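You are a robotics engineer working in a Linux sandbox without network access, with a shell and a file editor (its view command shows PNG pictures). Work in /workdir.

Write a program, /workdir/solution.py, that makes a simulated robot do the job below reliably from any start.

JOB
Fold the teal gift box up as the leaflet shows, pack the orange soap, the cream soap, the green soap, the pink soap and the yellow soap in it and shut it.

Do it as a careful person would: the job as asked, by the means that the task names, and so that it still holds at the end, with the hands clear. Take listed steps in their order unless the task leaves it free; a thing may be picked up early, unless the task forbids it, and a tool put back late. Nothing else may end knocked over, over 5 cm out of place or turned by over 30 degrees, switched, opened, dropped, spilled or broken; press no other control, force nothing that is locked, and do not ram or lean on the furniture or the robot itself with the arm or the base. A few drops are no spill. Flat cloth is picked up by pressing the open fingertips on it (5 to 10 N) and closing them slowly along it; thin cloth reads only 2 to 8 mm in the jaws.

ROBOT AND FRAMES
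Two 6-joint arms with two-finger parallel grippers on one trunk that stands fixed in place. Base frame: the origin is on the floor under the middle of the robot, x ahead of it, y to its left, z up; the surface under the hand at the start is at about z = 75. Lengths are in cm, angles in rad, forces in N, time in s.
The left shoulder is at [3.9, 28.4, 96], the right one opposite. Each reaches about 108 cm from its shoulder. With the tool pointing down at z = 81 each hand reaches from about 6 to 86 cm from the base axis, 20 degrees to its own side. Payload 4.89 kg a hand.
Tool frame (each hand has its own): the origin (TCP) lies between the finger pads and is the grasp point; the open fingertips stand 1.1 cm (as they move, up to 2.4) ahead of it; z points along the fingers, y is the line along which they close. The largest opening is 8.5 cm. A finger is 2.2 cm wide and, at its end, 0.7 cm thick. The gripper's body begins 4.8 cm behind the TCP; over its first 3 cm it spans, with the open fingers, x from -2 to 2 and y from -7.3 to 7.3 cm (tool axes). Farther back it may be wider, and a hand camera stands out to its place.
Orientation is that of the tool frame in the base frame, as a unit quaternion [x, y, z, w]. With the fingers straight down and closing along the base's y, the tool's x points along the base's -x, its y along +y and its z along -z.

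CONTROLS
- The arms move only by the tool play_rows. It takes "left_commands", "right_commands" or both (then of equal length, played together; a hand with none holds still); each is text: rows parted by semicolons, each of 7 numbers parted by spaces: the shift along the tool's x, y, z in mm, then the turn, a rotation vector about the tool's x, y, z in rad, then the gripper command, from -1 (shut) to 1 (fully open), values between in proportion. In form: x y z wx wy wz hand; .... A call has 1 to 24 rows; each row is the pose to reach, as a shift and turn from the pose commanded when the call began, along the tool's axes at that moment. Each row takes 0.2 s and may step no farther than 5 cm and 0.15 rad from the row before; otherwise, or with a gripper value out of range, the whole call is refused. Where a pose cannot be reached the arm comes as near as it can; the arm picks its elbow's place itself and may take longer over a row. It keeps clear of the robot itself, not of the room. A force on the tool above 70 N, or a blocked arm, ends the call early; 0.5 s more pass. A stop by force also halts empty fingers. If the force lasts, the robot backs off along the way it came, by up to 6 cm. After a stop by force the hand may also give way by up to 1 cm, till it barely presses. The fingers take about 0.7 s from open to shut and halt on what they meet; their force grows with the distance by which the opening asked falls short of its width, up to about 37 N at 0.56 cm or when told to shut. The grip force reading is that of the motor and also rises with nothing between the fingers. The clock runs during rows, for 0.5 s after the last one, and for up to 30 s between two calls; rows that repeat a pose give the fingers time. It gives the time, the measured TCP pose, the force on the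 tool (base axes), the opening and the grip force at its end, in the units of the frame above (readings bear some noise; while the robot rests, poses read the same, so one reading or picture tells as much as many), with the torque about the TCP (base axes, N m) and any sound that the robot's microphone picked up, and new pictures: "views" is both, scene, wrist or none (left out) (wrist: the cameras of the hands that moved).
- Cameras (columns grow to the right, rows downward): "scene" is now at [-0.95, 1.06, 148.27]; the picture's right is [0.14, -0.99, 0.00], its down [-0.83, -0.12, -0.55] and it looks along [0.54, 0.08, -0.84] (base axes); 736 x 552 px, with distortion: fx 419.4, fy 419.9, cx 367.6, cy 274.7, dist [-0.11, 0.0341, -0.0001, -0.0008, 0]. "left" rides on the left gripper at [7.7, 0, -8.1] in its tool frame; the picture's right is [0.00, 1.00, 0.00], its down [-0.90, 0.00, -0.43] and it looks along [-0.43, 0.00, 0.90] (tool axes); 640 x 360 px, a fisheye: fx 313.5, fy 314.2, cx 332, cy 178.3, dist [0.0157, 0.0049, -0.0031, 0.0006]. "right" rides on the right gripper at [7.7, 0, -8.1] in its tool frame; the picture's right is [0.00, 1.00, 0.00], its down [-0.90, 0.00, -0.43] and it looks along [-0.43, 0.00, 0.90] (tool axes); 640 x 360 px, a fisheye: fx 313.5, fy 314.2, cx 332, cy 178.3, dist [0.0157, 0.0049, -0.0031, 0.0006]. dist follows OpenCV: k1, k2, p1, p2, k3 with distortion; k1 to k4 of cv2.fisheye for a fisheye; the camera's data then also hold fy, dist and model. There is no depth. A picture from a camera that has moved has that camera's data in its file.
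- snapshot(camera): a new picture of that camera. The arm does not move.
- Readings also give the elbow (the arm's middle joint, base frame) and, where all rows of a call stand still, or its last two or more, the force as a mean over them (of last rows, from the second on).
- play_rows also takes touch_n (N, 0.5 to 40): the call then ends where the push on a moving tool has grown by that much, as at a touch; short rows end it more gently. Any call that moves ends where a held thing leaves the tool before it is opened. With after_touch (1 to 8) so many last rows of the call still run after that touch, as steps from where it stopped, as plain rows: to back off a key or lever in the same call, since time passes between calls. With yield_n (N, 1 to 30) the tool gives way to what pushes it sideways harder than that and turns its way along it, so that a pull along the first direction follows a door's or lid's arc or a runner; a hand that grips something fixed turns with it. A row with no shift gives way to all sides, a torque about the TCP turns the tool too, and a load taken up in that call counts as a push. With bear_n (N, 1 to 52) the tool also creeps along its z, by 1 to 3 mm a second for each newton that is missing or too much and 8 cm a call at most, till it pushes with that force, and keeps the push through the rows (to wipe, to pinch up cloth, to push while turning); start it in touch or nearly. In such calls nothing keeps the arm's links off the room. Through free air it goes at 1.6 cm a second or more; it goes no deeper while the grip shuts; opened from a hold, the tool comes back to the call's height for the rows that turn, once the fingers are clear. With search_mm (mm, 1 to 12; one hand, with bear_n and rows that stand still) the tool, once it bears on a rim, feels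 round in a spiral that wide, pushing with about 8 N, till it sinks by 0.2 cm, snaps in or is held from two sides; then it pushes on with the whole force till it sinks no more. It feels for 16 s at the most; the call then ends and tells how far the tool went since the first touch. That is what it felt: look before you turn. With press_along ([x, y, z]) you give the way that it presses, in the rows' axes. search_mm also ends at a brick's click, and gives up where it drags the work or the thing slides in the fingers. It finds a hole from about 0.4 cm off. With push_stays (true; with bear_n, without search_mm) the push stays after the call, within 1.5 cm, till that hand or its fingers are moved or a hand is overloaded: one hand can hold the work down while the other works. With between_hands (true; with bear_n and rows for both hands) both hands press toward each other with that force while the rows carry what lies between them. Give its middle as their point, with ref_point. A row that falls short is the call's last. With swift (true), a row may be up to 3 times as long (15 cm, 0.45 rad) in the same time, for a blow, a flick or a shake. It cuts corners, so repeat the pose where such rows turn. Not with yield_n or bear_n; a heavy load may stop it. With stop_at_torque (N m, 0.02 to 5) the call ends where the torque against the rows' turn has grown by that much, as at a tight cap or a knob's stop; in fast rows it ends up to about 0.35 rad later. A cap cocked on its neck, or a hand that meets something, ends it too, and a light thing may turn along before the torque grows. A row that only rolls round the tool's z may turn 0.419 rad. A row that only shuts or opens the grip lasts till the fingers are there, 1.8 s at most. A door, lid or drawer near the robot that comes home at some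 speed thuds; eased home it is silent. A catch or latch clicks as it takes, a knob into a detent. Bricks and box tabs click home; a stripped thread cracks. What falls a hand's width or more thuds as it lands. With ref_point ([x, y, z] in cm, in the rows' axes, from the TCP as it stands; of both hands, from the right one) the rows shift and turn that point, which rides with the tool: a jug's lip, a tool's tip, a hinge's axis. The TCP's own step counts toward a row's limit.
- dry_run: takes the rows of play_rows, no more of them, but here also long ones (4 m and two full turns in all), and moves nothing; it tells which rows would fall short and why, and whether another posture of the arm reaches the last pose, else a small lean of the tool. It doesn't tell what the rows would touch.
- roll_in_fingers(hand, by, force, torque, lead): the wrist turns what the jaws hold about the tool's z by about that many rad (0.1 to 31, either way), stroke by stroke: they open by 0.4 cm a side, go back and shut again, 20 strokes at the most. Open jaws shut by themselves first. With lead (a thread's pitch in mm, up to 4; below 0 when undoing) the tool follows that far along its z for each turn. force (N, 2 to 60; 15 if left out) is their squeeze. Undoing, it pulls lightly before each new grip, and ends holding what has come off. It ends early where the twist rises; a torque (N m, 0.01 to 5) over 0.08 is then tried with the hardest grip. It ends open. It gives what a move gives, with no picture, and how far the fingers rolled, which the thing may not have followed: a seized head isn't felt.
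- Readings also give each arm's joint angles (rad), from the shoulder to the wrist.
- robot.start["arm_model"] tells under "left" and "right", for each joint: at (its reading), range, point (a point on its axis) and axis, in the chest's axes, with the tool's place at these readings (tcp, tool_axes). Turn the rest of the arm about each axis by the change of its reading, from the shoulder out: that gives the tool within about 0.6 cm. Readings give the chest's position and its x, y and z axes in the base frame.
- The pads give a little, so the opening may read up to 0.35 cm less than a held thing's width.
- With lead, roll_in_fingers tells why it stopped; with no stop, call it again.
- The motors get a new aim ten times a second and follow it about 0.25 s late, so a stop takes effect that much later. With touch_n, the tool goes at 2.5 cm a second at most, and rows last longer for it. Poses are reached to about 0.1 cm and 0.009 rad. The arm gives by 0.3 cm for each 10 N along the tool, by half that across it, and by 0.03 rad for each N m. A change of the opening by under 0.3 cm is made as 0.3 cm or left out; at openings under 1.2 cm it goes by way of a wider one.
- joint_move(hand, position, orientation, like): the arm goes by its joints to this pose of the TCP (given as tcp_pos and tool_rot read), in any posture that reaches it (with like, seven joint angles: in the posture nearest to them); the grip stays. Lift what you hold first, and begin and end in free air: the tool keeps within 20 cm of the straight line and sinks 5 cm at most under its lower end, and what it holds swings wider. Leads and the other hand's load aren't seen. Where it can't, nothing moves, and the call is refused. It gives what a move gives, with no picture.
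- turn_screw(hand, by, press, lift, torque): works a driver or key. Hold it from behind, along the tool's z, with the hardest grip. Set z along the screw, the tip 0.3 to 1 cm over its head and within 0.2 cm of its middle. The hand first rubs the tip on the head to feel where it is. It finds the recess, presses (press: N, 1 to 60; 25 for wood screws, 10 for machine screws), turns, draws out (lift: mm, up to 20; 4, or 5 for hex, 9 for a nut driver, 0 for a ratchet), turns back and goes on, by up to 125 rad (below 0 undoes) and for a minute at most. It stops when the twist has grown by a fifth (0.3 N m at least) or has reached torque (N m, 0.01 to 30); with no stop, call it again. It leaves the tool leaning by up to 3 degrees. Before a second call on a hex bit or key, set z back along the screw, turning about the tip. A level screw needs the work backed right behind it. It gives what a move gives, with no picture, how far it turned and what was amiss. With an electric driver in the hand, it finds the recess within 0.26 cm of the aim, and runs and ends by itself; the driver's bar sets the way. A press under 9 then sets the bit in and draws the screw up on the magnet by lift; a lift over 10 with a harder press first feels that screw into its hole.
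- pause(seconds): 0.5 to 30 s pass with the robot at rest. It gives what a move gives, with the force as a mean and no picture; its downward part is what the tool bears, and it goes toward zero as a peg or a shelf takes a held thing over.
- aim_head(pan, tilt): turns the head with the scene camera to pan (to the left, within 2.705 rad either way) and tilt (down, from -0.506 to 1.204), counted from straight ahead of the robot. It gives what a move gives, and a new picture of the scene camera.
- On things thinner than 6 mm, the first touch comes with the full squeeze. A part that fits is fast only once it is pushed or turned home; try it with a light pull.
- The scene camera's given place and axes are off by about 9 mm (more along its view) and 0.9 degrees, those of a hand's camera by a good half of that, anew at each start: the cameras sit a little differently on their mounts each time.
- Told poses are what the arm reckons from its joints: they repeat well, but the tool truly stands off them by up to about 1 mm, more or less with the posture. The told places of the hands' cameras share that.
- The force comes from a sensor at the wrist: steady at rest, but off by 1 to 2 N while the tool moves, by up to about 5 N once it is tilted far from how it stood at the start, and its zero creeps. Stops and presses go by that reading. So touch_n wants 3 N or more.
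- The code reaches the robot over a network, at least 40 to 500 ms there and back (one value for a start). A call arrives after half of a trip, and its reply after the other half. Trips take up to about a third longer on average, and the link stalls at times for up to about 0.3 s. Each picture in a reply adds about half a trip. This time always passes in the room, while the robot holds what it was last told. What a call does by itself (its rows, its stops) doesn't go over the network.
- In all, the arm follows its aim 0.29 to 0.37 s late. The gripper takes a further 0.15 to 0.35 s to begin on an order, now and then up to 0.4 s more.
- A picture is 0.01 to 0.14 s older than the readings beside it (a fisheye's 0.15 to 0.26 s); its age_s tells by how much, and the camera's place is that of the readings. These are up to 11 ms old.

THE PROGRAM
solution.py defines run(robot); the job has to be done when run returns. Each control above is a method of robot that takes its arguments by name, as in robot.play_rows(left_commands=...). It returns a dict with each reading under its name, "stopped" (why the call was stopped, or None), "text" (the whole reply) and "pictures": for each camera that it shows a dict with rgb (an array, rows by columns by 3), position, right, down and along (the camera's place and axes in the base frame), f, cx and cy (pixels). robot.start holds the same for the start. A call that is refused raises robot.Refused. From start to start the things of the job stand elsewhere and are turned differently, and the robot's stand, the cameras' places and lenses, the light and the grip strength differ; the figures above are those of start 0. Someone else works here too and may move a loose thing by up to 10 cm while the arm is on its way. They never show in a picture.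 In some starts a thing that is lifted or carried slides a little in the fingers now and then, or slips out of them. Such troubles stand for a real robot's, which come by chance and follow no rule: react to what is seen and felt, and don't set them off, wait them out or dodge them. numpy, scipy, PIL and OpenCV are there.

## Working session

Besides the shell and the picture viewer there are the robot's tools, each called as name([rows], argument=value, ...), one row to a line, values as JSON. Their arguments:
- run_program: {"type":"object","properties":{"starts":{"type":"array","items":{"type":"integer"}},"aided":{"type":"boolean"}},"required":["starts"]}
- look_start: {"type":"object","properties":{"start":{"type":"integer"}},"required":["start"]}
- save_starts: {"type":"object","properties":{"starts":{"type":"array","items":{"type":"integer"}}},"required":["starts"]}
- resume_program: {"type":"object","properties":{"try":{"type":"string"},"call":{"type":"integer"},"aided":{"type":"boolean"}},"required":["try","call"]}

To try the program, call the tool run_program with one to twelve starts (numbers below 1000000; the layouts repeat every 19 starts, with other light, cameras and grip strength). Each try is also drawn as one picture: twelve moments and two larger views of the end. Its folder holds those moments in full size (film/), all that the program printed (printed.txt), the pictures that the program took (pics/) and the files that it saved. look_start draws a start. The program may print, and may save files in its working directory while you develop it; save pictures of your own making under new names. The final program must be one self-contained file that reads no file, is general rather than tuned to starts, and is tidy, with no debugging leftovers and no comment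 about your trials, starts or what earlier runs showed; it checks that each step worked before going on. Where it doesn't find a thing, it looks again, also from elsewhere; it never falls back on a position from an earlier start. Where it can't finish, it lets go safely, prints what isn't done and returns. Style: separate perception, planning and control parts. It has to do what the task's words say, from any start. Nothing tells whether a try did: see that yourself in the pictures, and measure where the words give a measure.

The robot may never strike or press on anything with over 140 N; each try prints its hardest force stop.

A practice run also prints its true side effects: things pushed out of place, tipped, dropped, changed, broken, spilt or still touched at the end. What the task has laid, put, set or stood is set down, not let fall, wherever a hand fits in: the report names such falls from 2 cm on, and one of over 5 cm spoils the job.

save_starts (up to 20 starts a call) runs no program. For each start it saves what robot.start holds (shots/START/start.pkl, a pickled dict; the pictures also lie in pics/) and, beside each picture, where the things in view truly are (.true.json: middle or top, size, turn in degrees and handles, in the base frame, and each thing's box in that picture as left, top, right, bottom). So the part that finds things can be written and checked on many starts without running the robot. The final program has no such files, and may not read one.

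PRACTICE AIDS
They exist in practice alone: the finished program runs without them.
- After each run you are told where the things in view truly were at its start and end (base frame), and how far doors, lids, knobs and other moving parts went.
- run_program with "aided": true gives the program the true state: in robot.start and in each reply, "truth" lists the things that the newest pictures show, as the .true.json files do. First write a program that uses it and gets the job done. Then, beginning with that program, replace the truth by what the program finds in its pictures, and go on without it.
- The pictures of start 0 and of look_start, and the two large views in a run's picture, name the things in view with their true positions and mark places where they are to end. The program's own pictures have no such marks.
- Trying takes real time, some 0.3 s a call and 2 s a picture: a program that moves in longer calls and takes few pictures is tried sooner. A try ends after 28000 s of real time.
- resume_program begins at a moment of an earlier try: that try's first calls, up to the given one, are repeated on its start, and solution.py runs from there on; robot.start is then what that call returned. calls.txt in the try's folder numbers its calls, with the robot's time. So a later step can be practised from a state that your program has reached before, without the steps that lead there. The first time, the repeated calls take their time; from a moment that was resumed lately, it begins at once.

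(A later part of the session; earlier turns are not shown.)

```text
truly, at the end (base frame, cm): teal gift box middle [38.6, 4.3, 75.1], turned -90.0 degrees; teal gift box right lid wing middle [38.9, -5.9, 78.3], turned to 87.6 degrees (shut 90.0, open 0.0); teal gift box right side middle [38.7, -6.3, 77.6], turned to 89.4 degrees (shut 90.0, open 0.0); teal gift box lid flap middle [29.7, 4.3, 80.1], turned to 10.3 degrees (shut 90.0, open 0.0); teal gift box wall top middle [30.8, 4.3, 80.0], turned to 89.7 degrees (shut 90.0, open 0.0); teal gift box left lid wing middle [38.9, 14.6, 78.3], turned to 87.7 degrees (shut 90.0, open 0.0); teal gift box left side middle [38.6, 15.0, 77.6], turned to 89.7 degrees (shut 90.0, open 0.0); teal gift box lid middle [39.3, 4.4, 80.2], turned to 89.8 degrees (shut 90.0, open 0.0); teal gift box front wall middle [30.4, 4.3, 77.6], turned to 89.4 degrees (shut 90.0, open 0.0); teal gift box back wall middle [46.9, 4.4, 77.6], turned to 88.4 degrees (shut 90.0, open 0.0); soap board middle [51.0, -32.5, 75.4], turned -24.0 degrees
truly, parts that move: clothes peg jaw turns from 0 (shut) to 18 (open) degrees: -0 at the start, -0 to -0 on the way, -0 at the end; clothes peg jaw turns from 0 (shut) to 18 (open) degrees: -0 at the start, -0 to -0 on the way, -0 at the end; clothes peg jaw turns from 0 (shut) to 18 (open) degrees: -0 at the start, -0 to -0 on the way, -0 at the end; clothes peg jaw turns from 0 (shut) to 18 (open) degrees: -0 at the start, -0 to -0 on the way, -0 at the end; clothes peg jaw turns from 0 (shut) to 18 (open) degrees: -0 at the start, -0 to -0 on the way, -0 at the end; clothes peg jaw turns from 0 (shut) to 18 (open) degrees: -0 at the start, -0 to -0 on the way, -0 at the end; teal gift box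 back wall turns from 90 (shut) to 0 (open) degrees: -0 at the start, -0.3 to 90.6 on the way, 88.4 at the end; teal gift box left side turns from 90 (shut) to 0 (open) degrees: 0 at the start, 0 to 146.7 on the way, 89.7 at the end
 
real 4881 s 00:14:11 {'play_rows': 3886, 'aim_head': 5, 'snapshot': 394, 'pause': 464}

start 30: the program ran to its end; ended at 720 s after 293 calls; force stops 0; side effects: soap box roll is still touched; picture: runs/058_start30/film.png
truly, at the start (base frame, cm): teal gift box middle [43.7, 25.0, 75.1], turned -63.0 degrees; orange soap middle [56.4, -4.2, 76.8], turned 179.0 degrees; teal gift box inside top [43.9, 25.1, 75.3], turned -63.0 degrees; cream soap middle [46.2, -7.5, 76.8], turned 172.0 degrees; green soap middle [55.9, -12.2, 76.8], turned 174.0 degrees; pink soap middle [45.7, -15.5, 76.8], turned -179.0 degrees; yellow soap middle [55.4, -20.1, 76.8], turned 177.0 degrees; teal gift box lid middle [62.2, 34.3, 75.1], turned to 0.0 degrees (shut 90.0, open 0.0); teal gift box lid flap middle [70.7, 38.6, 75.1], turned to 0.0 degrees (shut 90.0, open 0.0); teal gift box right lid wing middle [67.9, 23.7, 75.1], turned to 0.0 degrees (shut 90.0, open 0.0); clothes peg jaw middle [62.1, -42.8, 86.0], turned to -0.0 degrees (shut 0.0, open 18.0); clothes peg middle [63.2, -42.8, 86.0], turned -89.0 degrees; clothes peg middle [59.3, -42.9, 86.0], turned -91.0 degrees; clothes peg jaw middle [58.3, -43.0, 86.0], turned to -0.0 degrees (shut 0.0, open 18.0); teal gift box left lid wing middle [57.0, 45.2, 75.1], turned to 0.0 degrees (shut 90.0, open 0.0); clothes peg middle [54.9, -42.9, 86.0], turned -92.0 degrees
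truly, at the end (base frame, cm): teal gift box middle [46.6, 16.5, 75.1], turned -95.0 degrees; orange soap middle [56.4, -4.2, 76.8], turned 179.0 degrees; teal gift box inside top [46.7, 16.5, 75.3], turned -95.0 degrees; cream soap middle [46.2, -7.5, 76.8], turned 172.0 degrees; green soap middle [55.9, -12.2, 76.8], turned 174.0 degrees; pink soap middle [45.7, -15.5, 76.8], turned -179.0 degrees; yellow soap middle [55.4, -20.1, 76.8], turned 177.0 degrees; teal gift box wall top middle [38.7, 17.2, 80.0], turned to 85.6 degrees (shut 90.0, open 0.0); teal gift box inner wall middle [39.1, 17.1, 77.6], turned to 93.5 degrees (shut 90.0, open 0.0); teal gift box front wall middle [38.4, 17.2, 77.6], turned to 89.4 degrees (shut 90.0, open 0.0); teal gift box right side middle [45.7, 5.9, 77.6], turned to 89.6 degrees (shut 90.0, open 0.0); teal gift box left side middle [47.5, 27.1, 77.6], turned to 89.0 degrees (shut 90.0, open 0.0); teal gift box right back ear middle [53.7, 7.9, 77.6], turned to 90.2 degrees (shut 90.0, open 0.0); teal gift box left back ear middle [55.0, 23.8, 77.6], turned to 91.2 degrees (shut 90.0, open 0.0); teal gift box back wall middle [57.1, 15.6, 75.3], turned to 4.0 degrees (shut 90.0, open 0.0); teal gift box lid flap middle [74.7, 14.1, 78.4], turned to 86.0 degrees (shut 90.0, open 0.0)
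truly, parts that move: teal gift box lid turns from 90 (shut) to 0 (open) degrees: 0 at the start, -2.9 to 11.6 on the way, -0.4 at the end; teal gift box lid flap turns from 90 (shut) to 0 (open) degrees: 0 at the start, 0 to 146.4 on the way, 86 at the end; teal gift box right lid wing turns from 90 (shut) to 0 (open) degrees: 0 at the start, 0 to 94 on the way, 48.7 at the end; clothes peg jaw turns from 0 (shut) to 18 (open) degrees: -0 at the start, -0 to -0 on the way, -0 at the end; clothes peg jaw turns from 0 (shut) to 18 (open) degrees: -0 at the start, -0 to -0 on the way, -0 at the end; teal gift box left lid wing turns from 90 (shut) to 0 (open) degrees: 0 at the start, 0 to 93.8 on the way, 48.7 at the end; teal gift box left back ear turns from 90 (shut) to 0 (open) degrees: 0 at the start, -27.9 to 153.5 on the way, 91.2 at the end; teal gift box back wall turns from 90 (shut) to 0 (open) degrees: -0 at the start, -0.3 to 82 on the way, 4 at the end
 
real 2959 s 23:39:35 {'play_rows': 2352, 'aim_head': 6, 'snapshot': 183, 'pause': 345}

start 31: the program ran to its end; ended at 929 s after 377 calls; force stops 0; side effects: none; picture: runs/058_start31/film.png
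truly, at the start (base frame, cm): teal gift box middle [53.6, 17.4, 75.1], turned -109.0 degrees; orange soap middle [56.3, -10.0, 76.8], turned 154.0 degrees; teal gift box inside top [53.8, 17.4, 75.3], turned -109.0 degrees; cream soap middle [45.6, -8.6, 76.8], turned 147.0 degrees; green soap middle [52.4, -17.0, 76.8], turned 149.0 degrees; pink soap middle [41.7, -15.6, 76.8], turned 156.0 degrees; yellow soap middle [48.5, -23.9, 76.8], turned 152.0 degrees; clothes peg jaw middle [63.3, -43.0, 86.0], turned to -0.0 degrees (shut 0.0, open 18.0); clothes peg middle [64.3, -42.9, 86.0], turned -91.0 degrees; clothes peg middle [59.9, -42.9, 86.0], turned -92.0 degrees; clothes peg jaw middle [67.1, -42.8, 86.0], turned to -0.0 degrees (shut 0.0, open 18.0); clothes peg jaw middle [58.8, -42.9, 86.0], turned to -0.0 degrees (shut 0.0, open 18.0); clothes peg middle [68.2, -42.8, 86.0], turned -89.0 degrees; clothes peg middle [56.1, -42.9, 86.0], turned -89.0 degrees; clothes peg jaw middle [55.0, -42.9, 86.0], turned to -0.0 degrees (shut 0.0, open 18.0); clothes peg middle [59.2, -51.5, 86.0], turned -93.0 degrees
truly, at the end (base frame, cm): teal gift box middle [37.6, 18.0, 75.1], turned -110.0 degrees; orange soap middle [56.3, -10.0, 76.8], turned 154.0 degrees; teal gift box inside top [37.8, 17.9, 75.3], turned -110.0 degrees; cream soap middle [45.6, -8.6, 76.8], turned 147.0 degrees; green soap middle [52.4, -17.0, 76.8], turned 149.0 degrees; pink soap middle [41.7, -15.6, 76.8], turned 156.0 degrees; yellow soap middle [48.5, -23.9, 76.8], turned 152.0 degrees; teal gift box wall top middle [30.3, 20.7, 79.9], turned to 92.7 degrees (shut 90.0, open 0.0); teal gift box front wall middle [30.0, 20.8, 77.6], turned to 89.4 degrees (shut 90.0, open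 0.0); teal gift box inner wall middle [30.6, 20.6, 77.6], turned to 86.4 degrees (shut 90.0, open 0.0); teal gift box right side middle [34.0, 8.0, 77.6], turned to 89.5 degrees (shut 90.0, open 0.0); teal gift box left side middle [41.3, 28.0, 77.6], turned to 90.1 degrees (shut 90.0, open 0.0); teal gift box right back ear middle [42.2, 7.8, 77.6], turned to 91.2 degrees (shut 90.0, open 0.0); teal gift box left back ear middle [47.7, 22.8, 77.5], turned to 91.0 degrees (shut 90.0, open 0.0); teal gift box back wall middle [47.6, 14.4, 75.3], turned to 4.1 degrees (shut 90.0, open 0.0); teal gift box lid flap middle [64.1, 8.3, 78.4], turned to 88.2 degrees (shut 90.0, open 0.0)
truly, parts that move: clothes peg jaw turns from 0 (shut) to 18 (open) degrees: -0 at the start, -0 to -0 on the way, -0 at the end; clothes peg jaw turns from 0 (shut) to 18 (open) degrees: -0 at the start, -0 to -0 on the way, -0 at the end; clothes peg jaw turns from 0 (shut) to 18 (open) degrees: -0 at the start, -0 to -0 on the way, -0 at the end; clothes peg jaw turns from 0 (shut) to 18 (open) degrees: -0 at the start, -0 to -0 on the way, -0 at the end; clothes peg jaw turns from 0 (shut) to 18 (open) degrees: -0 at the start, -0 to -0 on the way, -0 at the end; clothes peg jaw turns from 0 (shut) to 18 (open) degrees: -0 at the start, -0 to -0 on the way, -0 at the end; clothes peg jaw turns from 0 (shut) to 18 (open) degrees: -0 at the start, -0 to -0 on the way, -0 at the end; teal gift box back wall turns from 90 (shut) to 0 (open) degrees: -0 at the start, -0.4 to 81.8 on the way, 4.1 at the end
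 
real 3807 s 23:54:52 {'play_rows': 3130, 'aim_head': 7, 'snapshot': 240, 'pause': 327}

start 33: the program ran to its end; ended at 875 s after 375 calls; force stops 0; side effects: none; picture: runs/058_start33/film.png
truly, at the start (base frame, cm): teal gift box middle [38.0, 12.3, 75.1], turned -79.0 degrees; orange soap middle [42.3, -20.0, 76.8], turned -108.0 degrees; teal gift box inside top [38.2, 12.3, 75.3], turned -79.0 degrees; cream soap middle [42.4, -30.8, 76.8], turned -115.0 degrees; green soap middle [49.8, -23.0, 76.8], turned -113.0 degrees; pink soap middle [49.8, -33.7, 76.8], turned -106.0 degrees; yellow soap middle [57.2, -25.9, 76.8], turned -110.0 degrees; clothes peg middle [63.2, -52.8, 86.0], turned -89.0 degrees; clothes peg jaw middle [62.1, -52.8, 86.0], turned to -0.0 degrees (shut 0.0, open 18.0); clothes peg middle [59.3, -52.9, 86.0], turned -91.0 degrees; clothes peg jaw middle [58.3, -53.0, 86.0], turned to -0.0 degrees (shut 0.0, open 18.0); clothes peg middle [54.9, -52.9, 86.0], turned -92.0 degrees; clothes peg jaw middle [53.8, -52.9, 86.0], turned to -0.0 degrees (shut 0.0, open 18.0); clothes peg middle [51.1, -52.9, 86.0], turned -89.0 degrees; clothes peg jaw middle [50.0, -52.9, 86.0], turned to -0.0 degrees (shut 0.0, open 18.0); clothes peg jaw middle [63.3, -61.6, 86.0], turned to -0.0 degrees (shut 0.0, open 18.0)
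truly, at the end (base frame, cm): teal gift box inside top [40.1, 3.0, 75.3], turned -91.0 degrees; teal gift box right lid wing middle [40.0, -7.3, 77.8], turned to 87.8 degrees (shut 90.0, open 0.0); teal gift box right side middle [39.7, -7.7, 77.6], turned to 89.5 degrees (shut 90.0, open 0.0); teal gift box left side middle [40.1, 13.6, 77.6], turned to 89.4 degrees (shut 90.0, open 0.0); teal gift box left lid wing middle [40.3, 13.2, 77.8], turned to 87.7 degrees (shut 90.0, open 0.0); teal gift box wall top middle [32.1, 3.1, 80.0], turned to 81.5 degrees (shut 90.0, open 0.0); teal gift box lid middle [40.4, 3.0, 79.6], turned to 92.2 degrees (shut 90.0, open 0.0); teal gift box inner wall middle [32.4, 3.1, 77.7], turned to 97.5 degrees (shut 90.0, open 0.0); teal gift box front wall middle [31.7, 3.1, 77.6], turned to 89.5 degrees (shut 90.0, open 0.0); teal gift box lid flap middle [32.8, 3.1, 77.3], turned to 88.1 degrees (shut 90.0, open 0.0); teal gift box back wall middle [48.1, 2.8, 77.6], turned to 90.2 degrees (shut 90.0, open 0.0); soap board middle [48.0, -27.6, 75.4], turned -111.0 degrees
truly, parts that move: clothes peg jaw turns from 0 (shut) to 18 (open) degrees: -0 at the start, -0 to -0 on the way, -0 at the end; clothes peg jaw turns from 0 (shut) to 18 (open) degrees: -0 at the start, -0 to -0 on the way, -0 at the end; clothes peg jaw turns from 0 (shut) to 18 (open) degrees: -0 at the start, -0 to -0 on the way, -0 at the end; clothes peg jaw turns from 0 (shut) to 18 (open) degrees: -0 at the start, -0 to -0 on the way, -0 at the end; clothes peg jaw turns from 0 (shut) to 18 (open) degrees: -0 at the start, -0 to -0 on the way, -0 at the end; clothes peg jaw turns from 0 (shut) to 18 (open) degrees: -0 at the start, -0 to -0 on the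 way, -0 at the end; clothes peg jaw turns from 0 (shut) to 18 (open) degrees: -0 at the start, -0 to -0 on the way, -0 at the end; teal gift box back wall turns from 90 (shut) to 0 (open) degrees: -0 at the start, -0.1 to 90.5 on the way, 90.2 at the end
 
real 3887 s 23:55:03 {'play_rows': 3050, 'aim_head': 5, 'snapshot': 260, 'pause': 481}

start 36: the program ran to its end; ended at 1204 s after 544 calls; force stops 0; side effects: none; picture: runs/058_start36/film.png
truly, at the start (base frame, cm): teal gift box middle [40.3, 21.0, 75.1], turned -92.0 degrees; orange soap middle [43.5, -5.3, 76.8], turned -113.0 degrees; teal gift box inside top [40.5, 21.0, 75.3], turned -92.0 degrees; cream soap middle [42.7, -16.1, 76.8], turned -120.0 degrees; green soap middle [50.7, -8.9, 76.8], turned -118.0 degrees; pink soap middle [49.9, -19.6, 76.8], turned -111.0 degrees; yellow soap middle [57.9, -12.4, 76.8], turned -115.0 degrees; teal gift box lid middle [60.9, 20.4, 75.1], turned to 0.0 degrees (shut 90.0, open 0.0); teal gift box back wall middle [50.9, 20.7, 75.1], turned to -0.0 degrees (shut 90.0, open 0.0); teal gift box left lid wing middle [61.6, 32.4, 75.1], turned to 0.0 degrees (shut 90.0, open 0.0); teal gift box right lid wing middle [60.9, 8.3, 75.1], turned to 0.0 degrees (shut 90.0, open 0.0); teal gift box lid flap middle [70.5, 20.0, 75.1], turned to 0.0 degrees (shut 90.0, open 0.0); teal gift box left back ear middle [51.3, 33.7, 75.1], turned to 0.0 degrees (shut 90.0, open 0.0); teal gift box right back ear middle [50.4, 7.6, 75.1], turned to 0.0 degrees (shut 90.0, open 0.0); soap board middle [48.5, -13.3, 75.4], turned -116.0 degrees; teal gift box left side middle [40.7, 34.1, 75.1], turned to 0.0 degrees (shut 90.0, open 0.0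)
truly, at the end (base frame, cm): teal gift box middle [43.7, 23.2, 75.1], turned -98.0 degrees; orange soap middle [47.7, 28.9, 76.4], turned 172.0 degrees; teal gift box inside top [43.9, 23.2, 75.3], turned -98.0 degrees; cream soap middle [47.0, 22.9, 76.4], turned 172.0 degrees; green soap middle [41.0, 27.4, 76.4], turned -97.0 degrees; pink soap middle [46.0, 16.9, 76.4], turned 172.0 degrees; yellow soap middle [41.1, 16.0, 77.4], turned -98.0 degrees; teal gift box wall top middle [36.0, 24.2, 80.0], turned to 87.6 degrees (shut 90.0, open 0.0); teal gift box right side middle [42.3, 12.6, 77.6], turned to 90.1 degrees (shut 90.0, open 0.0); teal gift box right lid wing middle [59.8, 9.5, 83.7], turned to 49.0 degrees (shut 90.0, open 0.0); teal gift box right back ear middle [50.4, 14.3, 77.5], turned to 91.4 degrees (shut 90.0, open 0.0); teal gift box inner wall middle [36.3, 24.2, 77.6], turned to 91.6 degrees (shut 90.0, open 0.0); teal gift box front wall middle [35.6, 24.3, 77.6], turned to 89.4 degrees (shut 90.0, open 0.0); teal gift box lid middle [61.9, 20.8, 82.4], turned to -0.8 degrees (shut 90.0, open 0.0); teal gift box lid flap middle [67.1, 20.1, 88.6], turned to 83.0 degrees (shut 90.0, open 0.0); teal gift box back wall middle [53.8, 21.8, 76.6], turned to 36.2 degrees (shut 90.0, open 0.0)
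truly, parts that move: teal gift box lid turns from 90 (shut) to 0 (open) degrees: 0 at the start, -3 to 14.8 on the way, -0.8 at the end; teal gift box back wall turns from 90 (shut) to 0 (open) degrees: -0 at the start, -0.4 to 81.7 on the way, 36.2 at the end; teal gift box left lid wing turns from 90 (shut) to 0 (open) degrees: 0 at the start, 0 to 91.4 on the way, 47.9 at the end; teal gift box right lid wing turns from 90 (shut) to 0 (open) degrees: 0 at the start, 0 to 93.7 on the way, 49 at the end; teal gift box lid flap turns from 90 (shut) to 0 (open) degrees: 0 at the start, 0 to 141.5 on the way, 83 at the end; teal gift box left back ear turns from 90 (shut) to 0 (open) degrees: 0 at the start, -26.2 to 150.7 on the way, 89.7 at the end; teal gift box right back ear turns from 90 (shut) to 0 (open) degrees: 0 at the start, -26.5 to 153.9 on the way, 91.4 at the end; teal gift box left side turns from 90 (shut) to 0 (open) degrees: 0 at the start, 0 to 145.5 on the way, 89.4 at the end
 
real 5033 s 00:14:09 {'play_rows': 4075, 'aim_head': 8, 'snapshot': 461, 'pause': 364}

start 37: the program ran to its end; ended at 1084 s after 418 calls; force stops 0; side effects: none; picture: runs/058_start37/film.png
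truly, at the start (base frame, cm): teal gift box middle [38.7, 21.8, 75.1], turned -92.0 degrees; orange soap middle [50.4, -22.7, 76.8], turned 44.0 degrees; teal gift box inside top [38.9, 21.8, 75.3], turned -92.0 degrees; cream soap middle [55.3, -13.1, 76.8], turned 37.0 degrees; green soap middle [45.1, -16.7, 76.8], turned 39.0 degrees; pink soap middle [50.0, -7.1, 76.8], turned 46.0 degrees; yellow soap middle [39.9, -10.7, 76.8], turned 42.0 degrees; teal gift box lid flap middle [68.9, 20.9, 75.1], turned to 0.0 degrees (shut 90.0, open 0.0); teal gift box lid middle [59.3, 21.2, 75.1], turned to 0.0 degrees (shut 90.0, open 0.0); teal gift box left lid wing middle [60.0, 33.2, 75.1], turned to 0.0 degrees (shut 90.0, open 0.0); soap board middle [48.9, -13.4, 75.4], turned 41.0 degrees; teal gift box right lid wing middle [59.2, 9.1, 75.1], turned to 0.0 degrees (shut 90.0, open 0.0); teal gift box back wall middle [49.3, 21.5, 75.1], turned to -0.0 degrees (shut 90.0, open 0.0); clothes peg jaw middle [53.3, -48.0, 86.0], turned to -0.0 degrees (shut 0.0, open 18.0); clothes peg middle [54.3, -47.9, 86.0], turned -91.0 degrees; clothes peg middle [49.9, -47.9, 86.0], turned -92.0 degrees
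truly, at the end (base frame, cm): teal gift box inside top [43.5, 14.9, 75.3], turned -96.0 degrees; teal gift box right lid wing middle [42.5, 4.7, 77.8], turned to 87.8 degrees (shut 90.0, open 0.0); teal gift box right side middle [42.2, 4.3, 77.6], turned to 89.6 degrees (shut 90.0, open 0.0); teal gift box left side middle [44.5, 25.6, 77.6], turned to 89.6 degrees (shut 90.0, open 0.0); teal gift box left lid wing middle [44.7, 25.1, 77.8], turned to 87.8 degrees (shut 90.0, open 0.0); teal gift box wall top middle [35.5, 15.8, 79.9], turned to 93.4 degrees (shut 90.0, open 0.0); teal gift box lid middle [43.8, 14.9, 79.6], turned to 92.4 degrees (shut 90.0, open 0.0); teal gift box front wall middle [35.2, 15.9, 77.6], turned to 89.4 degrees (shut 90.0, open 0.0); teal gift box inner wall middle [35.9, 15.8, 77.6], turned to 85.8 degrees (shut 90.0, open 0.0); teal gift box lid flap middle [36.3, 15.7, 77.3], turned to 87.8 degrees (shut 90.0, open 0.0); teal gift box back wall middle [51.4, 14.1, 77.6], turned to 90.1 degrees (shut 90.0, open 0.0); soap board middle [49.0, -14.0, 75.4], turned 41.0 degrees; gift box leaflet middle [63.4, 57.9, 88.3], turned -92.0 degrees
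truly, parts that move: teal gift box lid flap turns from 90 (shut) to 0 (open) degrees: 0 at the start, 0 to 146.7 on the way, 87.8 at the end; teal gift box lid turns from 90 (shut) to 0 (open) degrees: 0 at the start, -2.9 to 92.4 on the way, 92.4 at the end; teal gift box left lid wing turns from 90 (shut) to 0 (open) degrees: 0 at the start, 0 to 92.1 on the way, 87.8 at the end; teal gift box right lid wing turns from 90 (shut) to 0 (open) degrees: 0 at the start, 0 to 92.2 on the way, 87.8 at the end; teal gift box back wall turns from 90 (shut) to 0 (open) degrees: -0 at the start, -0.2 to 90.1 on the way, 90.1 at the end; clothes peg jaw turns from 0 (shut) to 18 (open) degrees: -0 at the start, -0 to -0 on the way, -0 at the end; teal gift box left back ear turns from 90 (shut) to 0 (open) degrees: 0 at the start, -27.9 to 150.5 on the way, 90.3 at the end; teal gift box left side turns from 90 (shut) to 0 (open) degrees: 0 at the start, 0 to 146.3 on the way, 89.6 at the end
 
real 4794 s 00:10:10 {'play_rows': 3791, 'aim_head': 7, 'snapshot': 373, 'pause': 511}
```

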